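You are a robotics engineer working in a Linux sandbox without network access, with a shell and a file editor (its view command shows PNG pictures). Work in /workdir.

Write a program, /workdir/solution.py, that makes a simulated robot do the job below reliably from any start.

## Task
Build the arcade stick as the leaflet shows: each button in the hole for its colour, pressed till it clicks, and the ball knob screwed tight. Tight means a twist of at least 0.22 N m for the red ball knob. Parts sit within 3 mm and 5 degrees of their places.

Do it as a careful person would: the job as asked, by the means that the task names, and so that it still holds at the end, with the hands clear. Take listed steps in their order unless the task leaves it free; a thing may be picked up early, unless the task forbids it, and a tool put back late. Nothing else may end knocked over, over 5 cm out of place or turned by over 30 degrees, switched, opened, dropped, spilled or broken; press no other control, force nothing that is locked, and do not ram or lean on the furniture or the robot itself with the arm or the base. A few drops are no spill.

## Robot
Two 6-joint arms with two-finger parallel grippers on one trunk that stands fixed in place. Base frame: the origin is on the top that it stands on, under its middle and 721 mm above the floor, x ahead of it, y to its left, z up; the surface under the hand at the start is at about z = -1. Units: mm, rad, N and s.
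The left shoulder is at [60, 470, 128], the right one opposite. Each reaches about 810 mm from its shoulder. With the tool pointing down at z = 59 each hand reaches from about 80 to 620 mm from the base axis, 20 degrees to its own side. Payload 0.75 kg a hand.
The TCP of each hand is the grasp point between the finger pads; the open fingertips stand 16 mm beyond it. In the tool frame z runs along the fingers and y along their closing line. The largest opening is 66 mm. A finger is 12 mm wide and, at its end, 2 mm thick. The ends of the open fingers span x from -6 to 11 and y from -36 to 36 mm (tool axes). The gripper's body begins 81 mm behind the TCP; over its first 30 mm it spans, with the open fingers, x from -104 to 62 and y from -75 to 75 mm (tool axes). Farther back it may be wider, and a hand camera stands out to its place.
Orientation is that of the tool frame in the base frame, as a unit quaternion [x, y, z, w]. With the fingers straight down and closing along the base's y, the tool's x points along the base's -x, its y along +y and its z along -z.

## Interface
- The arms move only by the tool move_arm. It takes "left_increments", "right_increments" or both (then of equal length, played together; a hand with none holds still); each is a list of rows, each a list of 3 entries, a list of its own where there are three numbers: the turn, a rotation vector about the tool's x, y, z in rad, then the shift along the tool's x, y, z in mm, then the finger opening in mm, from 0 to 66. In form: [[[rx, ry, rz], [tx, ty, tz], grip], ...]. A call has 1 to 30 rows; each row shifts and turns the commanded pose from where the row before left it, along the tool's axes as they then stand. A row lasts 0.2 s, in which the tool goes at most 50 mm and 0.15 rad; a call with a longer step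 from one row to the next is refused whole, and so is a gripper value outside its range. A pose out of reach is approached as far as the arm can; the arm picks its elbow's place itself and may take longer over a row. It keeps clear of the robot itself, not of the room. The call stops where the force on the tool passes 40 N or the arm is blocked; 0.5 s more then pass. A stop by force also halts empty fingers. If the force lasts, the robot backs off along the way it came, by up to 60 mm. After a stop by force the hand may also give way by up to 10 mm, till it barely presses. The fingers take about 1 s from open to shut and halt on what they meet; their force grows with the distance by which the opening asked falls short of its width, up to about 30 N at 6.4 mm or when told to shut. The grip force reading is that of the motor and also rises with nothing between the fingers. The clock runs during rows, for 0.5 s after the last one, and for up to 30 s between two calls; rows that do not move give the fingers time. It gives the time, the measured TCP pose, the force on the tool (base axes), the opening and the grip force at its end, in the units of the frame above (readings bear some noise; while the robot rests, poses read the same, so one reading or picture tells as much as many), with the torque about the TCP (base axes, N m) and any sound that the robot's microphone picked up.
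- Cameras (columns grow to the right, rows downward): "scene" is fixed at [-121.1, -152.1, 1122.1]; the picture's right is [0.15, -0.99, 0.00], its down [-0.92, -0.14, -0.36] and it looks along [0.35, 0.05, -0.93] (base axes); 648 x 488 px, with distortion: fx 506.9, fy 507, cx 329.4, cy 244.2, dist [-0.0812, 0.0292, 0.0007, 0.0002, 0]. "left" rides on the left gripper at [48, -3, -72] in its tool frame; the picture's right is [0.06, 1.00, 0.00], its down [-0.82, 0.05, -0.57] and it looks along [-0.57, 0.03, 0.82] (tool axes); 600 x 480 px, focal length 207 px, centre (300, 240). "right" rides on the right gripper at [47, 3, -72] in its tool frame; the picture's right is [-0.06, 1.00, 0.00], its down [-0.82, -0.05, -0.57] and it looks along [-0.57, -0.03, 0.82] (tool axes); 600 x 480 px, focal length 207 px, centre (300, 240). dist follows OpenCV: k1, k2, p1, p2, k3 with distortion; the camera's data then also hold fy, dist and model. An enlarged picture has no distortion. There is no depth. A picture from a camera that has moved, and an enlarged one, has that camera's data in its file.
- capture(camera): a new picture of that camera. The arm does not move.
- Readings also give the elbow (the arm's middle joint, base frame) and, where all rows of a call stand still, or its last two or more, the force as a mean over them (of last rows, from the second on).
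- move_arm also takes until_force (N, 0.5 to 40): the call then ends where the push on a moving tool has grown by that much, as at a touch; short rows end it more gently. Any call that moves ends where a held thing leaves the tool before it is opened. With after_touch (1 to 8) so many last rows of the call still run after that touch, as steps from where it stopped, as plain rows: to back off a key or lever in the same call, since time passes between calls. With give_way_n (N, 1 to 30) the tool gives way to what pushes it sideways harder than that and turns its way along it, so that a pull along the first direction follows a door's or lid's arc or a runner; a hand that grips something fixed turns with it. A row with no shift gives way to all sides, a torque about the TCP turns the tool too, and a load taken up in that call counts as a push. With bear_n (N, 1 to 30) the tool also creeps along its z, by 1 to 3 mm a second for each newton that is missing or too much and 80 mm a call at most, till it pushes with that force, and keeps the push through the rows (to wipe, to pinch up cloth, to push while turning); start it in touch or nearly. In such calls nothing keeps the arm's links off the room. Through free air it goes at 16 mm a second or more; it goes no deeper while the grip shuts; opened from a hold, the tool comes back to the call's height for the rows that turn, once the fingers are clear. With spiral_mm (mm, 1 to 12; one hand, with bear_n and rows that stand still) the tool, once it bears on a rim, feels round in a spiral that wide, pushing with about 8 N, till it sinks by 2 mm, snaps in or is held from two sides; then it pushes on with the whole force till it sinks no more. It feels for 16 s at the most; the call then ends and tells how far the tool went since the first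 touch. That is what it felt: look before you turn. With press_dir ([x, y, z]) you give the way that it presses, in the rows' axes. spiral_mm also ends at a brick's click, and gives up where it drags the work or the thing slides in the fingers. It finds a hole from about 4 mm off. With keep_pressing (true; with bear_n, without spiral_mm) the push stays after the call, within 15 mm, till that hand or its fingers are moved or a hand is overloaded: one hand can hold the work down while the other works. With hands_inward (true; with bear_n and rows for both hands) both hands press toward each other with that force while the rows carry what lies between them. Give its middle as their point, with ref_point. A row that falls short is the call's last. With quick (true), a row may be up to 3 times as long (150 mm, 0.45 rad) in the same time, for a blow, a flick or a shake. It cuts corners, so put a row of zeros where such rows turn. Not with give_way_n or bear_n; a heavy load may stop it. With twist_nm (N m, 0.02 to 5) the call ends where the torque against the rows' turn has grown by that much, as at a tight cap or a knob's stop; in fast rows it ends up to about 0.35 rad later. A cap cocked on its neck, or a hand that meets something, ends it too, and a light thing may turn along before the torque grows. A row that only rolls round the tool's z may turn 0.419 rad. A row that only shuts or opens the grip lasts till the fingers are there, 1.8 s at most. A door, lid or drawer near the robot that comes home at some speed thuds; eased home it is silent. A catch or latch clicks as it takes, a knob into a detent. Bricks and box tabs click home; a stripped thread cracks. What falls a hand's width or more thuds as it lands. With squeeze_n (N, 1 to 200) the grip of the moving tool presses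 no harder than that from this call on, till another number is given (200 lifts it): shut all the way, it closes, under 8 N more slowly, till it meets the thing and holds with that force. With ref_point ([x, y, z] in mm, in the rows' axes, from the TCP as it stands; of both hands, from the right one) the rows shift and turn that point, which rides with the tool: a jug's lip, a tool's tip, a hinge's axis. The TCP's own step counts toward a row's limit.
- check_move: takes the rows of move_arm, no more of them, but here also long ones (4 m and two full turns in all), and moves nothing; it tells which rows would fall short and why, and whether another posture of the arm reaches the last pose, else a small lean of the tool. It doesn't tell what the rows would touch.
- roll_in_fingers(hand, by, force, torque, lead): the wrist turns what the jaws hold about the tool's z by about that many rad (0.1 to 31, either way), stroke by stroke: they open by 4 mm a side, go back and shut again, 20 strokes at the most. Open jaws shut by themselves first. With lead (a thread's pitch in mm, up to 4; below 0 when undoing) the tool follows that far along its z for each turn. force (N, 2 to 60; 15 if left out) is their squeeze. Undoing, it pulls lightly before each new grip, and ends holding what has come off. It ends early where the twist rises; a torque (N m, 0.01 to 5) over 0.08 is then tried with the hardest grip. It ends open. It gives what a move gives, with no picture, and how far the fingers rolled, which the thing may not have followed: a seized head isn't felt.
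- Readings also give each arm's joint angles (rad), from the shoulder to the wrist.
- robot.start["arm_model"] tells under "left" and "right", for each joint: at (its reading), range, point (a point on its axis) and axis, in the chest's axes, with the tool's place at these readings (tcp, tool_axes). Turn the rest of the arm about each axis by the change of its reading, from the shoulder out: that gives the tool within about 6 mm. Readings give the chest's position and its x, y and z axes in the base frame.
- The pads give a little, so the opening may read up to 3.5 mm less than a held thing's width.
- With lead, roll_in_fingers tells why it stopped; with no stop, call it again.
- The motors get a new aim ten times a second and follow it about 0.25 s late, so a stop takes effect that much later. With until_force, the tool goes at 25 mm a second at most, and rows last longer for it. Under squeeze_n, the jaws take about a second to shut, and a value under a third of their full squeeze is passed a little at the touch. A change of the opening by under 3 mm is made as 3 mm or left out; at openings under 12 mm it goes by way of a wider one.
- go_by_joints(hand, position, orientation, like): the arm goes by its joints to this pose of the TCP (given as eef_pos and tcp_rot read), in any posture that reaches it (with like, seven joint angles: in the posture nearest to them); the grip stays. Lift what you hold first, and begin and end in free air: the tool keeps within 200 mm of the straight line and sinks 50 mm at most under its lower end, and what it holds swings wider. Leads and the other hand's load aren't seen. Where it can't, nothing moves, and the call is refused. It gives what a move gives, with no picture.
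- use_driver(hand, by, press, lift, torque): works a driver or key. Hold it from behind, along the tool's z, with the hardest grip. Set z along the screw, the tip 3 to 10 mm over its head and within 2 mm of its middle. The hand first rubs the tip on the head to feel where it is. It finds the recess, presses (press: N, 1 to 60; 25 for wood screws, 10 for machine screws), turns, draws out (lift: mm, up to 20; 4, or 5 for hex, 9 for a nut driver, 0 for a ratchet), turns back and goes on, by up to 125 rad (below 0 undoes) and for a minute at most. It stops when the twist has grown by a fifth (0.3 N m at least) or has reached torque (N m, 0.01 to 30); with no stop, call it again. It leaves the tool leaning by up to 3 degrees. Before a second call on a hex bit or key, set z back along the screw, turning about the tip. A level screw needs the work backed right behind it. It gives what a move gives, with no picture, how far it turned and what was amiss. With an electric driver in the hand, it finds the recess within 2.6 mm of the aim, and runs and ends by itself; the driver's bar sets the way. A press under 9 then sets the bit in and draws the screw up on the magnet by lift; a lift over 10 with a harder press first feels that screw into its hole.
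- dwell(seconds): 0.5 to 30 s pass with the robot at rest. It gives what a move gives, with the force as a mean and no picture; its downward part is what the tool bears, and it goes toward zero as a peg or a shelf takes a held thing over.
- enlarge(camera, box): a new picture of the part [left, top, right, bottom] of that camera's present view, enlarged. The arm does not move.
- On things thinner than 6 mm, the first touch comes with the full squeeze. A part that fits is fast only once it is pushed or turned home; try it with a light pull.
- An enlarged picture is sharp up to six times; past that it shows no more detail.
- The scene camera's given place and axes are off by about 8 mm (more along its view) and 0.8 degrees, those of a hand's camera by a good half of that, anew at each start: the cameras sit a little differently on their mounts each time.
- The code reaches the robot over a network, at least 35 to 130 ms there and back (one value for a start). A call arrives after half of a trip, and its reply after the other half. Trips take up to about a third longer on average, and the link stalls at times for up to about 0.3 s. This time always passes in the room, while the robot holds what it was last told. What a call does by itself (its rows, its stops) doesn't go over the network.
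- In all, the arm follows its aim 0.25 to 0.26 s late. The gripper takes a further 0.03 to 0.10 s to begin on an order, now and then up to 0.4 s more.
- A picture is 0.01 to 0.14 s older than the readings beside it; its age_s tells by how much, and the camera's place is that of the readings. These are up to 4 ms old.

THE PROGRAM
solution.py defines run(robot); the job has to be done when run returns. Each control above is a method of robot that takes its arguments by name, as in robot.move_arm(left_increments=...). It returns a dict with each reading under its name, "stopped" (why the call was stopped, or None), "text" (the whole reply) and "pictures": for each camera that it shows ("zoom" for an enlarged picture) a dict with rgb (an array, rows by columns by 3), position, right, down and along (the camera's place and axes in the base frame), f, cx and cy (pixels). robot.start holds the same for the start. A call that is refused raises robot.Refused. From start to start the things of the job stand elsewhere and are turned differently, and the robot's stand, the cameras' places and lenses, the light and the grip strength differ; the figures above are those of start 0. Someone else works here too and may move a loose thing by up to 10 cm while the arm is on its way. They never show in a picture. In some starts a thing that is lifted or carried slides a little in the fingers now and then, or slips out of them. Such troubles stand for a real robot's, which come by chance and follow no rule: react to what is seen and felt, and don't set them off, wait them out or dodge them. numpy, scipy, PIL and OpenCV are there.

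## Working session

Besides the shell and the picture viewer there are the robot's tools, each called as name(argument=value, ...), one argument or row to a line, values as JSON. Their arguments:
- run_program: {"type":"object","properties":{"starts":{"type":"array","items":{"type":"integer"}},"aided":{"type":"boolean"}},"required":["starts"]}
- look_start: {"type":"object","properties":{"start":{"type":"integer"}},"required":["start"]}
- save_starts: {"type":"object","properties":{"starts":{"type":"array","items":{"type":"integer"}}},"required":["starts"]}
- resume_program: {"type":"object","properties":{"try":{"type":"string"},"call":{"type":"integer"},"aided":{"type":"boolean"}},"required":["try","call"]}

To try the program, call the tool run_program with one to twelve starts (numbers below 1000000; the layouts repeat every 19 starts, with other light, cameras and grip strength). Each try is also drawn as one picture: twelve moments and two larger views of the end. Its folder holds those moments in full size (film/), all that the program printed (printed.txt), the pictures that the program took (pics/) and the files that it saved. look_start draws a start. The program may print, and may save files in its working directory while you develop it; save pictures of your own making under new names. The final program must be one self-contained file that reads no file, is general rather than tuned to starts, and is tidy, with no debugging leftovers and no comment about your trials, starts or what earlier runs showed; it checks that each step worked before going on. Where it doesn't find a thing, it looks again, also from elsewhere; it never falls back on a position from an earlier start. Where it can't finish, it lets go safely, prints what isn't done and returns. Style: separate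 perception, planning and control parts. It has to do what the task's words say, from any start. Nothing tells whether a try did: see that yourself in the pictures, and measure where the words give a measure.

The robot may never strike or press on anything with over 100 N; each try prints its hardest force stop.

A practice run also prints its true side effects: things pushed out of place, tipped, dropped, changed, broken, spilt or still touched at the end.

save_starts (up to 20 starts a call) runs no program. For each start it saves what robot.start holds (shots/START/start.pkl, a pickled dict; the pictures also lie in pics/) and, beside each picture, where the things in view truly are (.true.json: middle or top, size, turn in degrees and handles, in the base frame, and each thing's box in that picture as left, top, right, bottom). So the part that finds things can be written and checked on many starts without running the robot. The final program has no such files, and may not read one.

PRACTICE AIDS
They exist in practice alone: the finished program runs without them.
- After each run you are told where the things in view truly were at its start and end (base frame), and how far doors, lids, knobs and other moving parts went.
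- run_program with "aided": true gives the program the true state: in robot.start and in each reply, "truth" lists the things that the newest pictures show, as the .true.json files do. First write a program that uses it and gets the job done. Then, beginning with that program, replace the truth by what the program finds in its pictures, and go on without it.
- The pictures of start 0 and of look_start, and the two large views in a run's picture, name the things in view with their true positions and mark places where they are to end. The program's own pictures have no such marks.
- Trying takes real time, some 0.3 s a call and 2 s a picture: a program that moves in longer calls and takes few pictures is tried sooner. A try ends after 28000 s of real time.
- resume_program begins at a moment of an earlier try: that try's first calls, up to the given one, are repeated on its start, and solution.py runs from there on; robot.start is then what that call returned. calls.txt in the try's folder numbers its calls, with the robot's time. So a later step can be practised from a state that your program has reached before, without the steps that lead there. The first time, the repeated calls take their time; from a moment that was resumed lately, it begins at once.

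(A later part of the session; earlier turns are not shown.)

```bash
cd /workdir/dev && cat src/20_percept.py
```

```text
# ======================================================================================
# Perception
# ======================================================================================

FREE = (30, 30, 30, 0.3, 0.3, 0.3)
NO_EDGES = (np.empty((0, 3)), np.empty((0, 4)), np.empty(0), 0)


def camera_pose(picture):
    axes = np.c_[picture["right"], picture["down"], picture["along"]]
    return frame(picture["position"], Rotation.from_matrix(axes).as_matrix())


class View:
    """A hand camera's picture in linear light, with what the arm read when it was taken."""

    def __init__(self, picture, pose, joints, opening, balance):
        self.light = ((picture["rgb"] / 255.0) ** 2.2 * balance).astype(np.float32)
        self.focal = picture["f"]
        self.centre = np.array([picture["cx"], picture["cy"]]) - 0.5
        self.pose, self.joints, self.opening = pose, joints, opening
        self.clear = np.zeros(self.light.shape[:2], np.uint8)
        self.clear[3:-3, 3:-3] = 1
        self.floor = -np.inf  # nothing shows below this height

    def pixels(self, points):
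        local = carry(inverse(self.pose), points)
        return self.centre + self.focal * local[..., :2] / np.maximum(local[..., 2:], 1.0)

    def on_level(self, pixels, height):
        """Where the rays through these pixels meet a level plane."""
        rays = np.c_[(pixels - self.centre) / self.focal, np.ones(len(pixels))]
        rays = rays @ self.pose[:3, :3].T
        return self.pose[:3, 3] + rays * (height - self.pose[2, 3]) / rays[:, 2:]

    def hide(self, points, convex=True):
        """Marks what lies behind the outline of these points as not seen."""
        outline = np.clip(self.pixels(points), -5000, 5000).round().astype(np.int32)
        outline = cv2.convexHull(outline) if convex else outline
        self.clear = self.clear.copy()
        cv2.fillPoly(self.clear, [outline], 0)
        cv2.polylines(self.clear, [outline], True, 0, 3 + int(self.focal / 100))


def sample(image, pixels):
    """Reads an image at a two-dimensional array of pixels."""
    pixels = np.clip(pixels, -5000, 5000).astype(np.float32)
    return cv2.remap(image, pixels, None, cv2.INTER_LINEAR, borderMode=cv2.BORDER_REPLICATE)


@dataclass
class Fit:
    """A pose from matching a shape's outline, with how many of its points showed and fitted."""

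    pose: np.ndarray
    shown: int
    matched: int
    information: np.ndarray

    @property
    def support(self):
        return self.matched / max(self.shown, 1)


def find_edges(view, shape, pose, reach):
    """Looks across each outline point for its edge in the picture, up to reach mm away.

    Gives the points (shape's frame), the planes through the camera in which their edges lie,
    the size of a pixel at them, and the number of points in sight.
    """
    to_camera = inverse(view.pose) @ pose
    eye = inverse(to_camera)[:3, 3]
    edges = shape.edges(eye, view)
    if not len(edges.points):
        return NO_EDGES
    depth = carry(to_camera, edges.points)[:, 2]
    pixels = view.pixels(carry(pose, edges.points))
    shown = ((depth > 15) & (sample(view.clear, pixels[None])[0] > 0)
             & (carry(pose, edges.points)[:, 2] > view.floor))
    if not shown.any():
        return NO_EDGES
    edges, pixels, grain = edges.only(shown), pixels[shown], depth[shown] / view.focal

    normals = np.cross(edges.tangents, edges.points - eye)
    normals *= np.sign((normals * edges.outward).sum(1, keepdims=True))
    across = unit((normals @ to_camera[:3, :3].T)[:, :2])
    along = across[:, ::-1] * (1, -1)
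    span = np.maximum(reach / grain, 1.5)[:, None]
    width = int(min(span.max(), 80) + 3)
    steps = np.arange(-width, width + 0.1, 0.5)
    probes = pixels[:, None] + steps[:, None] * across[:, None]
    colours = sum(sample(view.light, probes + k * along[:, None]) for k in (-1, 0, 1)) / 3
    # A wide search on a coloured part goes by hue, so as not to end on an edge of its shading.
    by_hue = (edges.tint.max(1) > 0) & (edges.tint.sum(1) < 0) & (span[:, 0] > 7)
    colours[by_hue] /= colours[by_hue].mean(-1, keepdims=True) + 0.1
    likeness = (colours * edges.tint[:, None]).sum(-1)
    fall = cv2.filter2D(likeness, -1, np.array([[0.5, 1, 1, 0, -1, -1, -0.5]]) / 2.5)
    contrast = fall / (cv2.blur(colours.mean(-1), (7, 1)) + 0.04)

    peaks = (fall >= np.roll(fall, 1, 1)) & (fall > np.roll(fall, -1, 1)) & (contrast > 0.12)
    peaks &= (abs(steps) <= np.minimum(span, width - 1)) & (sample(view.clear, probes) > 0)
    merit = peaks * np.sqrt(abs(fall * contrast)) * np.exp(-0.5 * (steps / span) ** 2)
    rows = np.flatnonzero(merit.any(1))
    best = merit[rows].argmax(1)
    before, top, after = (fall[rows, best + k] for k in (-1, 0, 1))
    shift = steps[best] + 0.25 * (before - after) / (before - 2 * top + after)

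    found = (pixels[rows] + shift[:, None] * across[rows] - view.centre) / view.focal
    planes = unit(np.c_[across[rows], -(across[rows] * found).sum(1)]) @ view.pose[:3, :3].T
    return edges.points[rows], np.c_[planes, -planes @ view.pose[:3, 3]], grain[rows], shown.sum()


def fit_outline(views, shape, guess, doubt, reaches=(4, 2, 1), pivot=(0, 0, 0)):
    """Moves a shape onto its edges in the views.

    doubt gives the guess's uncertainty along and about the shape's own axes, at the pivot.
    """
    origin, back = guess @ frame(pivot), frame(-np.array(pivot, float))
    prior = np.diag(1 / np.maximum(doubt, 1e-6) ** 2)
    pose, information, shown, matched = origin, prior, 0, 0
    for reach in reaches:
        found = [find_edges(view, shape, pose @ back, reach) for view in views]
        points, planes, grain = (np.concatenate([f[k] for f in found]) for k in range(3))
        shown, points = sum(f[3] for f in found), carry(back, points)
        noise = np.hypot(0.3 * grain, 0.1)
        for slack in (reach / 2, reach / 4, reach / 8, reach / 8):
            normals = planes[:, :3] @ pose[:3, :3]
            gaps = (carry(pose, points) * planes[:, :3]).sum(1) + planes[:, 3]
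            weights = 1 / (3 * noise) ** 2 / (1 + gaps ** 2 / (noise ** 2 + slack ** 2)) ** 1.5
            jacobian = np.c_[normals, np.cross(points, normals)]
            information = (jacobian.T * weights) @ jacobian + prior
            step = -np.linalg.solve(information, jacobian.T @ (weights * gaps)
                                    + prior @ six(inverse(origin) @ pose))
            pose = pose @ frame(step[:3], step[3:])
            matched = int((abs(gaps) < 2.5 * noise).sum())
    return Fit(pose @ back, shown, matched, information)


def top_view(view, height, step, slant=0.8):
    """The picture laid flat on a level plane: each cell's place, colour and visibility."""
    xs, ys = np.meshgrid(np.arange(-40, 620, step), np.arange(-560, 560, step))
    places = np.dstack([xs, ys, np.full(xs.shape, height)])
    pixels = view.pixels(places)
    steep = unit(view.pose[:3, 3] - places)[..., 2] > np.cos(slant)
    return places, sample(view.light, pixels), (sample(view.clear, pixels) > 0) & steep


def spots(mask, places, least, most):
    """Middles of the compact patches whose area in square mm lies between two bounds."""
    step = places[0, 1, 0] - places[0, 0, 0]
    _, _, stats, middles = cv2.connectedComponentsWithStats(mask.astype(np.uint8))
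    area = stats[:, 4] * step ** 2
    good = (area > least) & (area < most) & (stats[:, 4] > 0.3 * stats[:, 2:4].max(1) ** 2)
    return (middles[good] * step + places[0, 0, :2]) @ (1, 1j)


def case_guesses(view, height, scale, leeway):
    """Matches dark spots to the holes and bright ones to the arrows round the shaft.

    Gives, best first, the matched places on the case and where they lie on the plane.
    """
    places, colours, seen = top_view(view, height, 1.5, 1.05)
    bright, pale = colours.max(-1), colours.min(-1)
    around = cv2.morphologyEx(bright, cv2.MORPH_CLOSE, np.ones((29, 29)))
    beneath = cv2.morphologyEx(pale, cv2.MORPH_OPEN, np.ones((11, 11)))
    found = [spots(seen & (bright < 0.15 * around), places, 140, 1100),
             spots(seen & (pale > 1.6 * beneath + 0.02), places, 15, 130)]
    drawn = [np.array([place for place, _ in HOLES]) @ (scale, scale * 1j),
             np.mean(ARROWS, 1)[:, :2] @ (scale, scale * 1j)]
    pairs = [[(4, 6), (8, 10), (5, 7), (9, 11), (4, 9), (6, 11), (0, 5), (3, 6)],
             [(k, (k + 3) % 8) for k in range(8)]]
    maps = [(p, (q - p) / (model[j] - model[i]), model[i])
            for marks, model, chosen in zip(found, drawn, pairs) for i, j in chosen
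            for p, q in itertools.permutations(marks, 2)
            if abs(abs(q - p) / abs(model[j] - model[i]) - 1) < leeway]
    model, marks = np.concatenate(drawn), np.concatenate(found)
    unlike = np.not_equal.outer(np.arange(len(model)) < len(HOLES),
                                np.arange(len(marks)) < len(found[0]))
    guesses = {}
    for origin, turn, anchor in maps:
        misses = abs((origin + turn * (model - anchor))[:, None] - marks) + 100 * unlike
        allowed = 3 + leeway / 4 * abs(model - anchor)
        hit = misses.min(1) < allowed
        if hit.sum() >= 5:
            nearest = misses.argmin(1)[hit]
            merit = (1 - 0.5 * misses.min(1) / allowed)[hit].sum()
            guesses[hit.tobytes(), nearest.tobytes()] = (merit, model[hit], marks[nearest])
    return [guess[1:] for guess in sorted(guesses.values(), key=lambda guess: -guess[0])]


def find_case_freely(view):
    """The nominal case in a view whose own pose is only roughly known, or None."""
    fits = []
    for model, marks in case_guesses(view, CASE_HEIGHT - 5, 1.0, 0.28)[:3]:
        pixels = view.pixels(np.c_[marks.real, marks.imag, np.full(len(marks), CASE_HEIGHT - 5)])
        _, turn, shift = cv2.solvePnP(np.c_[model.real, model.imag, np.zeros(len(model))],
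                                      (pixels - view.centre) / view.focal, np.eye(3), None,
                                      flags=cv2.SOLVEPNP_SQPNP)
        guess = view.pose @ frame(shift.ravel(), turn.ravel())
        fits.append(fit_outline([view], CaseShape(1.0), guess, FREE, (8, 8, 4, 2, 1)))
    fits = [fit for fit in fits if fit.matched > 150 and fit.support > 0.6 and tilt(fit.pose) < 0.3]
    return max(fits, key=lambda fit: fit.matched, default=None)


def fit_fingers(views, mount):
    """The tool's pose in the camera's frame, from the fingers at several openings."""
    for view in views:
        view.pose = np.eye(4)
    doubt = (6, 6, 8, 0.02, 0.02, 0.02)
    guesses = [inverse(frame((x, y, 0)) @ mount) for x in (-6, 0, 6) for y in (-5, 5)]
    fits = [fit_outline(views, FingerShape, guess, doubt, (6, 4, 2, 1, 0.5), mount[:3, 3])
            for guess in guesses]
    return max(fits, key=lambda fit: fit.matched)


def plate_balance(view, case):
    """Channel gains that make the plate a neutral grey of brightness 1."""
    us, vs = np.meshgrid(np.linspace(-130, 130, 40), np.linspace(-90, 90, 30))
    pixels = view.pixels(carry(case, np.dstack([us, vs, 0 * us])))
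    grey = np.median(sample(view.light, pixels)[sample(view.clear, pixels) > 0], axis=0)
    return 1 / grey


@dataclass
class Calibration:
    offsets: np.ndarray
    mount: np.ndarray
    case: np.ndarray
    scale: float
    misfit: np.ndarray


def calibrate(chain, fingers, sightings):
    """Finds the joints' zero errors, the camera's mount, and the case's place and size.

    sightings holds joint readings, the nominal case's pose in the camera, and a number that
    changes where the case has been moved.
    """
    units = np.array([1, 1, 1, 1e-3, 1e-3, 1e-3])
    stays = sorted({stay for _, _, stay in sightings})
    starts = {stay: chain.pose_at(joints) @ inverse(fingers.pose) @ seen
              for joints, seen, stay in sightings}
    pivot = frame(inverse(fingers.pose)[:3, 3])
    firmness = np.linalg.cholesky(fingers.information).T * units / 2

    def unpack(x):
        change = x[6:12] * units
        mount = inverse(fingers.pose @ pivot @ frame(change[:3], change[3:]) @ inverse(pivot))
        cases = {stay: frame((*(starts[stay][:2, 3] + own[:2]), CASE_HEIGHT + x[13]),
                             (bearing(starts[stay][:, 0]) + own[2] / 1000) * UP)
                 for stay, own in zip(stays, x[14:].reshape(-1, 3))}
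        return x[:6] / 1000, mount, cases, 1 + x[12] / 1000

    def misfits(x):
        offsets, mount, cases, scale = unpack(x)
        rows = []
        for joints, seen, stay in sightings:
            case = chain.pose_at(joints + offsets) @ mount @ frame(seen[:3, 3] * scale, seen[:3, :3])
            rows.append(six(inverse(cases[stay]) @ case) / (0.3, 0.3, 0.4, 2e-3, 2e-3, 1.5e-3))
        return np.array(rows)

    def residuals(x):
        return np.r_[misfits(x).ravel(), x[:6] / (5, 40, 40, 40, 40, 40), firmness @ x[6:12]]

    x = least_squares(residuals, np.zeros(14 + 3 * len(stays))).x
    x = least_squares(residuals, x, loss="soft_l1", f_scale=2).x
    offsets, mount, cases, scale = unpack(x)
    return Calibration(offsets, mount, cases[stays[-1]], scale, abs(misfits(x)).max(1))


@dataclass(eq=False)
class Item:
    """A part as it was last seen."""

    kind: Kind
    pose: np.ndarray
    merit: float = 1.0
    sure: bool = True  # false for a tumbled part that has been seen from one side only

    @property
    def middle(self):
        return carry(self.pose, self.kind.shape.height / 2 * UP)

    def hull(self):
        return carry(self.pose, self.kind.shape.hull())


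@dataclass
class Scene:
    """What is known of the bench."""

    case: np.ndarray
    scale: float
    loose: list = field(default_factory=list)
    fitted: list = field(default_factory=list)

    @property
    def table(self):
        return self.case[2, 3] - CASE_HEIGHT * self.scale

    @property
    def board(self):
        return self.table + BOARD_THICKNESS * self.scale

    def place_of(self, step, height):
        return self.case @ frame((*step.place, height))

    def assembled(self):
        return [Item(step.kind, self.place_of(step, step.seat)) for step in self.fitted]

    def over_plate(self, point, margin=0.0):
        return (abs(carry(inverse(self.case), point)[:2]) < np.multiply(PLATE_HALF, self.scale)
                + margin).all()

    def openings(self):
        """Outlines of the plate's holes."""
        return [carry(self.case, ((*place, 0) + radius * spokes(24)) * self.scale)
                for place, radius in HOLES]


def coloured(colour, light):
    return COLOURS[colour][1](*np.moveaxis(light, -1, 0))


def judged(views, kind, fit):
    """A fit as an item; its merit tells how well outline and colour agree with the pictures."""
    item, inside, length = Item(kind, fit.pose), [], 0
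    for view in views:
        outline = kind.shape.edges(carry(inverse(fit.pose), view.pose[:3, 3]), view).points
        if len(outline):
            rays = carry(fit.pose, outline) - item.middle
            pixels = view.pixels(item.middle + np.array([0.45, 0.65, 0.85])[:, None, None] * rays)
            matches = coloured(kind.colour, sample(view.light, pixels))
            inside += list(matches[sample(view.clear, pixels) > 0])
            length += len(outline)
    support = fit.matched / max(fit.shown, 0.6 * length, 1)
    item.merit = support * min(1.0, sum(inside) / (0.6 * len(inside) + 1))
    return item


def colour_spots(view, kind, height):
    """Pixels at which a patch of this kind's colour and width stands out."""
    step = 2.0
    places, colours, seen = top_view(view, height, step)
    width = kind.shape.radius / step
    mask = (coloured(kind.colour, colours) & seen).astype(np.float32)
    likeness = colours @ kind.shape.tint if kind.colour == "white" else mask
    stands_out = (cv2.GaussianBlur(likeness, None, 0.55 * width)
                  - cv2.GaussianBlur(likeness, None, 1.3 * width))
    peaks = stands_out == cv2.dilate(stands_out, np.ones((int(width) * 2 - 1,) * 2))
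    peaks &= (stands_out > 0.07) & (cv2.GaussianBlur(mask, None, 0.5 * width) > 0.35)
    return view.pixels(places[peaks][np.argsort(-stands_out[peaks])[:12]])


def fit_resting(view, kind, guess, reaches=(8, 4, 2, 1)):
    """Fits a part that rests on something, so that it can only shift and turn about the vertical."""
    upward = abs(guess[2, :3])
    turns = 0.3 * upward * ((1, 1, 1) if kind.role == "rest" else (1, 1, 0))
    doubt = np.r_[15 - 13.5 * upward, turns]
    return judged([view], kind, fit_outline([view], kind.shape, guess, doubt, reaches,
                                            kind.shape.height / 2 * UP))


def bar_guesses(view, kind, floor):
    """Poses of the wrist rest at which it covers the most of its colour."""
    step = 2.0
    places, colours, seen = top_view(view, floor + kind.shape.height * 0.7, step)
    around = cv2.morphologyEx(colours[..., 1], cv2.MORPH_CLOSE, np.ones((25, 25)))
    mask = (coloured(kind.colour, colours) & seen & (colours[..., 1] < 0.6 * around)).astype(np.float32)
    offsets = np.dstack(np.meshgrid(*[np.arange(-40, 41) * step] * 2))
    guesses = []
    for angle in np.linspace(0, np.pi, 30, endpoint=False):
        outside = (abs(offsets @ rotation(angle * UP)[:2, :2]) - kind.shape.size[:2] / 2).max(-1)
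        stencil = (outside < 0) - 0.5 * ((outside > 3) & (outside < 10))
        cover = cv2.filter2D(mask, -1, stencil / (outside < 0).sum())
        place = places.reshape(-1, 3)[cover.argmax()]
        guesses.append((cover.max(), frame((*place[:2], floor), angle * UP)))
    return [pose for cover, pose in sorted(guesses, key=lambda g: -g[0])[:3] if cover > 0.25]


def floors_under(view, scene, kind, pixel):
    """The heights of what a part seen at a pixel may lie on."""
    plate = scene.case[2, 3]
    on_plate = scene.over_plate(view.on_level(pixel[None], plate + kind.shape.height / 2)[0])
    return [plate] if on_plate else [scene.board, scene.table]


def seeds_for(view, scene, kind, in_holes=False):
    """Pixels at which loose parts of a kind may be."""
    bare = view.clear
    for outline in [item.hull() for item in scene.assembled()] + ([] if in_holes else scene.openings()):
        view.hide(outline)
    pixels = colour_spots(view, kind, scene.board + 20)
    view.clear = bare
    return pixels


def find_standing(view, scene, kind):
    """The loose parts of a kind that stand on their feet in the view."""
    plate = scene.case[2, 3]
    if kind.role == "rest":
        guesses = [guess for floor in (scene.board, scene.table, plate)
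                   for guess in bar_guesses(view, kind, floor)
                   if scene.over_plate(guess[:3, 3]) == (floor == plate)]
    else:
        guesses = [frame(view.on_level(pixel[None], floor + lift + height)[0] - height * UP)
                   for pixel in seeds_for(view, scene, kind)
                   for floor in floors_under(view, scene, kind, pixel)
                   for lift in {0, kind.stand} for height in np.multiply((0.5, 0.9), kind.shape.height)]
    return [item for item in (fit_resting(view, kind, guess) for guess in guesses) if item.merit > 0.6]


def attitudes(kind, middle):
    """Poses of a turned part round its middle: upright, cocked, on its side and on its top."""
    turns = [0 * UP] + [angle * axis for angle in (0.6, 1.45, 2.4) for axis in spokes(8)]
    return [frame(middle, turn) @ frame(-kind.shape.height / 2 * UP) for turn in turns]


def fit_tumbled(views, kind, guesses):
    """The best fit of a part that may lie in any attitude."""
    pivot = kind.shape.height / 2 * UP
    doubt = (8, 8, 8, 0.4, 0.4, 0.4 * (kind.role == "rest"))
    rough = sorted((fit_outline(views, kind.shape, guess, doubt, (8, 4, 2), pivot)
                    for guess in guesses), key=lambda fit: -fit.matched * fit.support)
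    items = [judged(views, kind, fit_outline(views, kind.shape, fit.pose, doubt, (4, 2, 1, 0.6), pivot))
             for fit in rough[:6]]
    item = max(items, key=lambda item: item.merit)
    if kind.role in ("washer", "sleeve") and item.pose[2, 2] < 0:
        item.pose = item.pose @ frame(2 * pivot, (np.pi, 0, 0))
    return item


def find_tumbled(view, scene, kind, standing):
    """Rough sightings of parts of a kind in any attitude, apart from those plainly standing."""
    if kind.role == "rest":
        trials = [bar_guesses(view, kind, floor) for floor in (scene.board, scene.case[2, 3])]
    else:
        trials = [attitudes(kind, view.on_level(
            pixel[None], floors_under(view, scene, kind, pixel)[0] + 8)[0])
            for pixel in seeds_for(view, scene, kind, in_holes=kind.colour != "black")[:6]]
    plain = [item for item in standing if item.merit > 0.85]
    items = [fit_tumbled([view], kind, guesses) for guesses in trials if guesses
             and not any(overlap(Item(kind, guesses[0]), other) for other in plain)]
    return [Item(kind, item.pose, item.merit, sure=False) for item in items if item.merit > 0.5]


def overlap(first, second):
    return (norm(first.middle - second.middle)
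            < 0.85 * (first.kind.shape.radius + second.kind.shape.radius))


def distinct(items):
    """Of items that would take up the same room, the likeliest."""
    def likelihood(item):
        at_home = (item.pose[1, 3] > 0) == (item.kind.side == "left")
        return item.merit + 0.15 * at_home + 0.1 * item.sure

    kept = []
    for item in sorted(items, key=likelihood, reverse=True):
        if not any(overlap(item, other) for other in kept):
            kept.append(item)
    return kept


def socket_guesses(view, ball):
    """The ball turned so that its socket lies at the darkest spot on it, if there is one."""
    kind, centre = ball.kind, carry(ball.pose, ball.kind.waist * UP)
    ways = np.vstack([np.sin(angle) * spokes(60) + np.cos(angle) * UP
                      for angle in np.arange(0.05, 2, 0.1)])
    ways = ways[ways @ unit(view.pose[:3, 3] - centre) > 0.5]
    red = sample(cv2.GaussianBlur(view.light[..., 0], None, view.focal / 200),
                 view.pixels(centre + kind.waist * ways)[None])[0]
    if red.min() > 0.5 * np.median(red):
        return []
    axis = -ways[red.argmin()]
    return [frame(centre, np.arccos(axis[2]) * unit(np.cross(UP, axis))) @ frame(-kind.waist * UP)]


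def refit_tumbled(views, scene, item):
    """An item as near views from several sides show it, in whatever attitude it lies."""
    kind = item.kind
    if scene.over_plate(item.middle, -10):
        for view in views:
            view.floor = scene.case[2, 3] - 1
    turned = [] if kind.role == "rest" else attitudes(kind, item.middle)
    seen = fit_tumbled(views, kind, [item.pose] + turned)
    guesses = [guess for view in views if kind.role == "ball" for guess in socket_guesses(view, seen)]
    if guesses:
        holed = fit_tumbled(views, kind, guesses)
        seen = holed if holed.merit > seen.merit - 0.03 else seen
    return seen


def refit_loose(view, scene, item):
    """An item as a near view shows it, standing on whichever floor suits its apparent size."""
    floors = [scene.case[2, 3]] if scene.over_plate(item.middle) else [scene.board, scene.table]
    foot, eye, fits = item.hull()[:, 2].min(), view.pose[:3, 3], []
    for floor, lift in itertools.product(floors, {0, item.kind.stand}):
        shift = (item.middle - eye) * (floor + lift - foot) / (item.middle - eye)[2]
        fits += [fit_resting(view, item.kind, guess, (*wide, 2, 1, 0.6))
                 for guess in (frame(shift) @ item.pose, raised(item.pose, shift[2]))
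                 for wide in ((8, 4), (3,))]
    return max(fits, key=lambda fit: fit.merit)


def refit_held(view, kind, tool, hold):
    """A part between the fingers: it can slide along them and swing about their closing line."""
    round_all_over = kind.role == "ball"
    turns = (0, 0, 0) if round_all_over else (0.02, 0.12, 0.02 * (kind.role == "rest"))
    swings = (0,) if round_all_over else (0, 0.3, -0.3)
    waist, best = frame(kind.waist * UP), None
    for reach, slide, swing in [(1.2, 0, 0), *itertools.product((4,), (0, 5, 10), swings)]:
        guess = raised(tool @ hold, -slide) @ waist @ frame(turn=(0, swing, 0)) @ inverse(waist)
        item = judged([view], kind, fit_outline([view], kind.shape, guess, (3, 1, 3, *turns),
                                                (reach, min(reach, 2), 1, 0.6), kind.waist * UP))
        if best is None or item.merit > best.merit + 0.05:
            best = item
        if best.merit > 0.88:
            break
    return best


def refit_fitted(view, scene, step):
    """The part of a step, looked for on its way from the entry to its seat."""
    kind, best, view.floor = step.kind, None, scene.case[2, 3] - 1
    turns = (0.02, 0.03, 0.02) if kind.role == "rest" else (0, 0, 0)
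    for height in np.arange(step.seat, step.entry, 5.0):
        item = judged([view], kind, fit_outline([view], kind.shape, scene.place_of(step, height),
                                                (0.7, 0.7, 3, *turns), (3, 1.5, 1, 0.6)))
        if best is None or item.merit > best.merit + 0.15:
            best = item
    return best


def refit_case(view, scene, guess, reaches=(5, 2, 1)):
    """The case as a calibrated camera shows it near a guess, or None."""
    bare, buttons = view.clear, scene.fitted[:len(HOLES)]
    for step in scene.fitted[len(HOLES):]:
        view.hide(Item(step.kind, guess @ frame((*step.place, step.seat))).hull())
    fit = fit_outline([view], CaseShape(scene.scale, buttons), guess,
                      (8, 8, 0.7, 0.003, 0.003, 0.06), reaches)
    view.clear = bare
    doubt = np.sqrt(np.diag(inverse(fit.information)))
    return fit if fit.matched >= 40 and fit.support > 0.55 and doubt[:2].max() < 1 else None


def find_case_again(view, scene):
    """The case anywhere in a calibrated camera's view, or None."""
    height, fits = scene.case[2, 3], []
    for model, marks in case_guesses(view, height, scene.scale, 0.06)[:12]:
        turn, shift = np.linalg.lstsq(np.c_[model, np.ones(len(model))], marks, rcond=None)[0]
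        guess = frame((shift.real, shift.imag, height), np.angle(turn) * UP)
        fits.append(refit_case(view, scene, guess, (8, 4, 2, 1)))
    return max(filter(None, fits), key=lambda fit: fit.matched * fit.support, default=None)
```

```bash
cd /workdir/dev && cat src/30_plan.py src/40_control.py
```

```text
# ======================================================================================
# Planning
# ======================================================================================

HOVER = 32.0            # a hand looks at a part from this far over its grip
OFFER = 20.0            # and at a held part's place from this far over the entry
CARRY_CLEARANCE = 16.0  # room left under a travelling hand or its load
LEANS = (0, 0.2, 0.35, 0.5, 0.65)
BENDS = (0.85, 0.7, 0.62)  # of the elbow: a straighter arm moves in jerks; the last is the least
BASE_RADIUS = 100.0
STANDS = [((0, 0), 60, 700), ((60, 470), 75, 160), ((60, -470), 75, 160)]


@dataclass
class Grip:
    """How a part is taken: by which arm, at what heading, and with what lean of the tool."""

    arm: object
    heading: float
    lean: float


def column(centre, radius, low, high):
    """Points on an upright cylinder."""
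    heights = np.linspace(low, high, int((high - low) / max(6, radius / 3)) + 2)
    return RoundShape([(radius, z) for z in heights], DARK).hull() + (*centre[:2], 0)


def surface_points(item):
    if item.kind.role != "rest":
        return item.hull()
    grid = itertools.product(np.linspace(-0.5, 0.5, 29), np.linspace(-0.5, 0.5, 5), (0, 1))
    return carry(item.pose, np.array(list(grid)) * item.kind.shape.size)


def obstacles(scene, without=None):
    """What a hand must keep clear of, as one cloud of points for each thing."""
    scale, plate = scene.scale, scene.case[2, 3]
    grid = itertools.product(np.linspace(-1, 1, 49), np.linspace(-1, 1, 35), (0,))
    clouds = [carry(scene.case, np.array(list(grid)) * (*PLATE_HALF, 0) * scale)]
    for place, height in [(SHAFT, SHAFT_HEIGHT)] + [(pin, PIN_HEIGHT) for pin in PINS]:
        clouds.append(column(carry(scene.case, np.r_[place, 0] * scale), 4.5, plate,
                             plate + height * scale))
    return clouds + [surface_points(item) for item in scene.loose + scene.assembled()
                     if item is not without]


def room_round_hand(points, tool, opening):
    """About how far the nearest of the points is from the hand."""
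    x, y, z = carry(inverse(tool), points).T
    up, out = FINGERTIP[2] - z, abs(y) - opening / 2
    finger = np.max([-up, -out, (out - 1.9 - 0.44 * up) * 0.9, x - 8.7 - 0.2 * up,
                     (-1.1 - 0.38 * up - x) * 0.93, up - 100], axis=0)
    knuckle = np.max([42 - up, -out, out - 42, x - 22, -40 - x, up - 100], axis=0)
    body = np.max([97 - up, abs(y) - 78, x - 62, -104 - x, up - 220], axis=0)
    return min(finger.min(), knuckle.min(), body.min())


def crowding(clouds, tool, opening):
    """A cost that grows as the hand, here or on its way down, gets near things."""
    rooms = np.array([min(room_round_hand(cloud, raised(tool, height), opening) for height in (0, 25))
                      for cloud in clouds])
    stands = np.array([room_round_hand(column(centre, radius, 0, height), tool, WIDEST)
                       for centre, radius, height in STANDS])
    return (np.sum(np.exp(-np.maximum(rooms, -4) / 2.5)) * 6
            + np.sum(np.exp(-np.maximum(stands, -40) / 10)) * 6)


def radial_heading(arm, point):
    return bearing(point - arm.chain.shoulder)


def reaches(arm, pose, bend=0.42):
    """Whether the arm gets there clear of its base, its elbow so bent and its wrist off the stops."""
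    if norm((carry(pose, WRIST_OUTLINE) - arm.chain.shoulder)[:, :2], axis=1).min() < BASE_RADIUS:
        return False
    radial = radial_heading(arm, pose[:3, 3])
    roll = wrapped(bearing(np.cross(pose[:3, 1], UP)) - radial)
    guess = np.array([-arm.outward * radial, 0.3, 1.4, 0, 1.4, arm.outward * roll])
    joints = arm.joints_for(pose, guess)
    return joints is not None and bend < joints[2] < 2.9 and joints[4] > 0.35 and abs(joints[5]) < 2.4


def hold_for(kind, lean):
    """A part's pose in the tool frame when it is gripped as planned."""
    depth = max(kind.waist - kind.tips - 4.9 * abs(np.sin(lean)), 1.0) / np.cos(lean)
    return (frame(FINGERTIP - depth * np.array([0.1, 0, 1]))
            @ inverse(pointing_down(kind.waist * UP, 0, lean)))


def tool_for(position, heading, hold):
    """The tool's pose at which a held part stands upright at a position."""
    return frame(position, heading * UP) @ inverse(hold)


def aligned(kind, pose, heading):
    """The heading itself for a turned part; for the bar, the nearest one along it."""
    if kind.role != "rest":
        return heading
    return heading + wrapped(2 * (bearing(pose[:, 0]) - heading)) / 2


def headings_for(arm, kind, pose):
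    if kind.role == "rest":
        return wrapped(bearing(pose[:, 0]) + np.array([0, np.pi]))
    return radial_heading(arm, pose[:3, 3]) + np.radians(np.arange(-120, 121, 10))


def best_grip(arm, kind, pose, hold, clouds, margin, rise, liked, bend):
    """The heading at which a hand best holds an upright part at a pose, with its cost, or None.

    The fingers open by margin beyond the part, and the hand has to reach rise mm over it.
    """
    options = []
    for heading in headings_for(arm, kind, pose):
        tool = tool_for(pose[:3, 3], heading, hold)
        if reaches(arm, tool, bend) and reaches(arm, raised(tool, rise)):
            cost = crowding(clouds, tool, 2 * kind.shape.radius + margin)
            options.append((cost + 0.7 * wrapped(heading - liked) ** 2, heading))
    return min(options, default=None)


def pick_heading(arm, scene, item, lean, bend):
    """The heading for taking an upright part, or None; the hand's bulk is kept off the far edge."""
    liked = (radial_heading(arm, item.middle) - 2 * arm.outward * np.pi / 2) / 3
    best = best_grip(arm, item.kind, item.pose, hold_for(item.kind, lean), obstacles(scene, item),
                     14, HOVER, liked, bend)
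    return best[1] if best and best[0] < 25 else None


def place_heading(arm, scene, kind, pose, hold, rise, bend=BENDS[-1]):
    best = best_grip(arm, kind, pose, hold, obstacles(scene), 8, rise,
                     radial_heading(arm, pose[:3, 3]), bend)


def fitting_heading(arm, scene, step, hold, bend=BENDS[-1]):
    return place_heading(arm, scene, step.kind, scene.place_of(step, step.seat + 1), hold,
                         step.entry - step.seat + OFFER, bend)


def plan_direct(arms, scene, item, step, leans, bend):
    """A grip that takes the item straight to its place, or None."""
    for lean, arm in itertools.product(leans, arms):
        if fitting_heading(arm, scene, step, hold_for(item.kind, lean), bend) is not None:
            heading = pick_heading(arm, scene, item, lean, bend)
            if heading is not None:
                return Grip(arm, heading, lean)
    return None


def plan_relay(arms, scene, item, spot):
    """A grip that takes the item to a spot from which it can be taken anew, or None."""
    for bend, lean, arm in itertools.product(BENDS[:-1], LEANS, arms):
        heading = pick_heading(arm, scene, item, lean, bend)
        if None not in (heading, place_heading(arm, scene, item.kind, spot,
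                                               hold_for(item.kind, lean), OFFER, bend)):
            return Grip(arm, heading, lean)
    return None


def plan_take(arms, scene, item, step):
    """The grip that is best for getting an item to its place, or None.

    A hand that would have to lean or stretch much leaves the item on the plate for the other.
    """
    handy = LEANS[:2] if step.kind.role == "button" else LEANS[:3]
    plans = [lambda: plan_direct(arms, scene, item, step, handy, BENDS[0]),
             lambda: plan_direct(arms, scene, item, step, LEANS[:3], BENDS[0]),
             lambda: plan_direct(arms, scene, item, step, LEANS, BENDS[1])]
    plans.insert(1 if step.kind.role == "button" and not scene.over_plate(item.middle) else 3,
                 lambda: plan_relay(arms, scene, item, free_spot(arms, scene, item)))
    return next(filter(None, (plan() for plan in plans)), None)


def plan_visit(arms, scene, step):
    """A grip with which an empty hand gets at a part that has been put on, or None."""
    touch = scene.place_of(step, step.seat + step.kind.shape.height - step.kind.tips)
    leans = LEANS[:1] if step.kind.role == "ball" else LEANS
    for bend, lean, arm in itertools.product(BENDS, leans, arms):
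        heading = place_heading(arm, scene, step.kind, touch, hold_for(step.kind, lean), HOVER, bend)
        if heading is not None:
            return Grip(arm, heading, lean)
    return None


def free_spot(arms, scene, item):
    """A bare place on the plate for putting an item down within reach of the arms."""
    things = np.vstack(obstacles(scene, item)[1:] + scene.openings())[:, :2]

    def cost(spot):
        room = norm(things - spot[:2], axis=1).min() - item.kind.shape.radius
        stretch = max(norm((spot - arm.chain.shoulder)[:2]) for arm in arms)
        return max(stretch, 500) / 40 + 30 * np.exp(-room / 8)

    places = itertools.product(np.arange(-115, 116, 10), np.arange(-72, 73, 8), (0,))
    return frame(min(carry(scene.case, np.array(list(places)) * scene.scale), key=cost))


def looking_at(arm, target, distance, heading, lean=0.0, ahead=0.12):
    """A tool pose whose camera has the target the angle ahead off the tool's axis."""
    tool = pointing_down((0, 0, 0), heading, lean)
    tool = tool @ frame(-arm.mount[:3, 3] - distance * np.array([-np.sin(ahead), 0, np.cos(ahead)]))
    axis = unit(np.cross(target - arm.chain.shoulder, UP))
    poses = [frame(target, swing * axis) @ tool for swing in np.arange(0, 1, 0.08)]
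    return next((pose for pose in poses if reaches(arm, raised(pose, 15))), None)


def within_reach(arm, pose):
    """The pose, drawn in toward the shoulder as far as it must be."""
    inward = unit((arm.chain.shoulder - pose[:3, 3]) * (1, 1, 0))
    poses = [frame(inward * pull) @ pose for pull in range(0, 200, 4)]
    return next((near for near in poses if reaches(arm, near)), pose)


def route(arm, scene, goal, load=None):
    """Waypoints to a goal that take the hand and its load over whatever is on the way."""
    start = arm.pose
    lowest = carry(start, FINGERTIP)[2] - 3
    width = 55.0
    if load:
        lowest = min(lowest, load.hull()[:, 2].min())
        width = max(width, norm((load.hull() - start[:3, 3])[:, :2], axis=1).max() + 15)
    points = np.vstack(obstacles(scene))
    way, offsets = (goal - start)[:2, 3], points[:, :2] - start[:2, 3]
    shares = np.clip(offsets @ way / (way @ way + 1e-9), 0, 1)
    near = norm(offsets - shares[:, None] * way, axis=1) < width
    top = points[near, 2].max(initial=scene.board + 36 * scene.scale)
    height = top + CARRY_CLEARANCE + start[2, 3] - lowest
    return [within_reach(arm, at_height(pose, height)) for pose in (start, goal)
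            if pose[2, 3] < height - 2] + [goal]


# ======================================================================================
# Control
# ======================================================================================

class Setback(Exception):
    """A step did not work; it may be tried again."""


class Arm:
    """One arm with its gripper and camera, moved in calibrated coordinates.

    Each joint trails its command by a band that depends on the way it last turned. The arm
    keeps track of the command, learns these bands and leads the joints by them.
    """

    STIFFNESS = np.array([300.0, 250.0, 540.0, 130.0, 130.0, 60.0])  # N m per rad
    MARGIN = np.array([1.5, 5, 4, 0, 0, 0]) / 1000                # doubt of the bands' edges
    TOUCH = 9.0                                                   # N, well over the friction

    def __init__(self, robot, side):
        self.robot, self.side = robot, side
        self.outward = 1 if side == "left" else -1
        self.chain = Chain(robot.start["arm_model"][side], np.round(robot.start["chest position"]))
        self.offsets = np.zeros(6)
        self.balance = np.full(3, 4.0)
        self.command = self.chain.tool
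        self.grip = min(WIDEST, robot.start[side + "_opening"])
        self.play_band = np.array([[-3, -27, -16, -1.5, -4.5, -4.5], [3, 2, 1.5, 1.5, 6, 4.5]]) / 1000
        self.sounds = ""
        self.load = None
        self._read(robot.start)
        picture = robot.start["pictures"][side]
        self.mount = inverse(self.chain.tool) @ camera_pose(picture)
        self.lens = np.array([picture["f"], picture["cx"], picture["cy"]])

    def _call(self, control, **arguments):
        try:
            reply = control(**arguments)
        except self.robot.Refused as refusal:
            raise Setback(f"the robot refused: {refusal}") from refusal
        self.sounds += str(reply.get("heard") or "")
        return reply

    def _read(self, reply):
        self.reply = reply
        joints = np.array(reply[self.side + "_joint angles"])[Chain.JOINTS]
        tool, jacobian = self.chain.solve(joints)
        self.joints = joints + np.linalg.pinv(jacobian[:3]) @ (reply[self.side + "_eef_pos"]
                                                               - tool[:3, 3])
        self.opening = reply[self.side + "_opening"]
        self.twist = reply[self.side + "_torque"][2]
        self.force = np.array(reply.get(self.side + "_mean force", reply[self.side + "_force"]))

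    @property
    def pose(self):
        return self.chain.pose_at(self.joints + self.offsets)

    @property
    def snapped(self):
        return "snap" in self.sounds or "click" in self.sounds

    @property
    def lead(self):
        """How far each joint's command is ahead of the joint."""
        commanded = self.chain.joints_for(self.command, self.joints)
        return np.zeros(6) if commanded is None else commanded - self.joints

    def bands(self, joints):
        """The leads at which the joints turn back and on; the shoulder's grow with its load."""
        return self.play_band - np.outer((0.023, 0.006), np.eye(6)[1]) * np.sin(joints[1])

    def joints_for(self, pose, guess=None):
        joints = self.chain.joints_for(pose, (self.joints if guess is None else guess) + self.offsets)
        return None if joints is None else joints - self.offsets

    def look(self, box=None, fingers=False):
        """A new picture, enlarged if a box is given; the fingers are masked unless wanted."""
        if box is None:
            picture = self._call(self.robot.capture, camera=self.side)["pictures"][self.side]
        else:
            picture = self._call(self.robot.enlarge, camera=self.side, box=box)["pictures"]["zoom"]
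        view = View(picture, self.pose @ self.mount, self.joints, self.opening, self.balance)
        if not fingers:
            for outline in finger_outlines(self.opening):
                view.hide(carry(self.pose, outline), convex=False)
        return view

    def look_closely(self, points, margin):
        """An enlarged picture that shows the points with so many mm round them."""
        local = carry(inverse(self.pose @ self.mount), points)
        pixels = self.lens[1:] + self.lens[0] * local[:, :2] / np.maximum(local[:, 2:], 20)
        size = np.ptp(pixels, axis=0) + 2 * margin * self.lens[0] / local[:, 2].mean()
        half = np.clip(max(size / (600, 480)), 0.25, 0.9) * np.array([300, 240])
        middle = np.clip((pixels.min(0) + pixels.max(0)) / 2, half, (600, 480) - half)
        return self.look(np.r_[middle - half, middle + half].round().astype(int).tolist())

    def play(self, commands, pause=0, turn=0.145, **options):
        """Sends commanded poses as rows; tells whether they ran without a stop."""
        poses = [self.command]
        for goal in commands:
            start, step = poses[-1], six(inverse(poses[-1]) @ goal)
            count = int(max(norm(step[:3]) / 48, norm(step[3:]) / turn)) + 1
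            poses += [between(start, goal, (k + 1) / count) for k in range(count)]
        poses += poses[-1:] * pause
        for first in range(0, len(poses) - 1, 30):
            batch = poses[first:first + 31]
            steps = [six(inverse(a) @ b) for a, b in zip(batch, batch[1:])]
            rows = [[step[3:].round(7).tolist(), step[:3].round(5).tolist(), float(self.grip)]
                    for step in steps]
            self._read(self._call(self.robot.move_arm, **{self.side + "_increments": rows}, **options))
            self.command = batch[-1]
            if self.reply["stopped"] or "out of reach" in self.reply["text"]:
                self.rebase()
                return False
        return True

    def follow(self, path, pause=0, **options):
        """Sends commanded joint angles."""
        return self.play([self.chain.pose_at(joints) for joints in path], pause, **options)

    def move(self, *goals, step=36.0, pause=0, grip=None):
        """Goes through the goals on straight lines in free air, by at most step mm a row."""
        start, joints, lead = self.pose, self.joints, self.lead
        path, run = [], np.zeros(6)
        for goal in goals:
            way = six(inverse(start) @ goal)
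            count = int(max(norm(way[:3]) / step, norm(way[3:]) / 0.12)) + 1
            for k in range(count):
                following = self.joints_for(between(start, goal, (k + 1) / count), joints)
                if following is None:
                    raise Setback(f"a pose is out of the {self.side} arm's reach")
                turn, joints, bands = following - joints, following, self.bands(following)
                run = np.where(run * turn > 0, run + turn, turn)
                lead = np.clip(lead + turn / 0.002 * (bands[1] - bands[0]), *bands)
                path.append(joints + lead)
            start = goal
        self.grip = self.grip if grip is None else float(np.clip(grip, 0, WIDEST))
        if not self.follow(path, pause):
            raise Setback(f"the {self.side} arm was stopped on its way")
        short = np.clip(joints - self.joints, -0.005, 0.005)
        self.play_band += 0.1 * short * np.array([run < -0.02, run > 0.02])

    def levers(self, point):
        """How a point of the tool shifts, and the tool turns, for a turn of each joint."""
        tool, jacobian = self.chain.solve(self.joints + self.offsets)
        jacobian[:3] += np.cross(jacobian[3:].T, tool[:3, :3] @ point).T
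        return jacobian

    def miss(self, goal, point):
        return carry(goal, point) - carry(self.pose, point)

    def step_down(self, drop, goal, point, gain=0.7, pause=0):
        """Lowers the hand, while waist and wrist swing a point of the tool toward its goal.

        The joints stick and slip, so they follow a small correction only as part of a real move.
        """
        levers = self.levers(point)
        turn = np.linalg.solve(levers, (0, 0, -drop, 0, 0, 0))
        steering = np.r_[self.miss(goal, point)[:2], six(goal @ inverse(self.pose))[5]]
        turn[[0, 4, 5]] += gain * np.linalg.solve(levers[[0, 1, 5]][:, [0, 4, 5]], steering)
        low, high = self.bands(self.joints) + np.outer((1, -1), self.MARGIN)
        lead = self.lead
        swing = np.r_[turn[0], max(turn[1], 0), turn[2], 0, 0, 0] / 0.0015 * abs(high - low)
        lead = np.clip(lead + swing, np.minimum(lead, low), np.maximum(lead, high))
        shares = np.linspace(0, 1, int(drop / 8) + 2)
        return self.follow([self.joints + lead + share * turn for share in shares], pause)

    def lower(self, goal, point, step=6.0):
        """Steps down to a goal; tells whether it got there without bearing on something."""
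        gap = -self.miss(goal, point)[2]
        for _ in range(20):
            if gap < 1.0:
                return True
            drop = gap / max(round(gap / step), 1)
            unstopped = self.step_down(drop, goal, point)
            before, gap = gap, -self.miss(goal, point)[2]
            if not unstopped or self.force[2] > self.TOUCH * (1 if before - gap < 0.7 * drop else 2):
                break
        return False

    def approach(self, goal, point, sideways):
        """Comes down on a goal in free air, and again if it ends too low or too far aside."""
        if norm(self.miss(goal, point)[:2]) > 3.5:
            self.move(raised(goal, max(-self.miss(goal, point)[2] - 8, 16)), step=12)
        for attempt in range(4):
            if attempt:
                self.move(raised(goal, 15), step=15)
            if not self.lower(goal, point):
                raise Setback(f"the {self.side} hand met something on its way down")
            miss = self.miss(goal, point)
            if norm(miss[:2]) < sideways and miss[2] < 2.2:
                return

    def press(self, force, point=FINGERTIP):
        """Bears down harder and harder up to this force, or till something snaps home."""
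        for _ in range(2 + int(force / 4)):
            if self.snapped or self.force[2] > force:
                return
            more = min(7, force + 3 - self.force[2])
            turn = -more * self.levers(point)[2] / 1000 / self.STIFFNESS
            if not self.follow([self.joints + self.lead + turn * share for share in (0.5, 1)], pause=2):
                return

    def spin(self, angle):
        """Rolls the wrist, clockwise from above; gives the twist against it."""
        self.play([self.command @ frame(turn=angle * share * UP) for share in (0.5, 1)], 2, 0.41)
        return self.twist

    def relax(self):
        """Takes the load off the motors, so that the hand rests where it is."""
        self.follow([self.joints + self.bands(self.joints).mean(0)])

    def open_to(self, opening, **options):
        self.grip = float(np.clip(opening, 0, WIDEST))
        self.play([], pause=2, **options)

    def rebase(self):
        """Sets the command anew where the arm stands, after calls that leave it unknown."""
        pose = self.chain.pose_at(self.joints + self.bands(self.joints).mean(0))
        self._read(self._call(
            self.robot.go_by_joints, hand=self.side, position=pose[:3, 3].tolist(),
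            orientation=Rotation.from_matrix(pose[:3, :3]).as_quat().tolist(),
            like=list(self.reply[self.side + "_joint angles"])))
        self.command = pose
```

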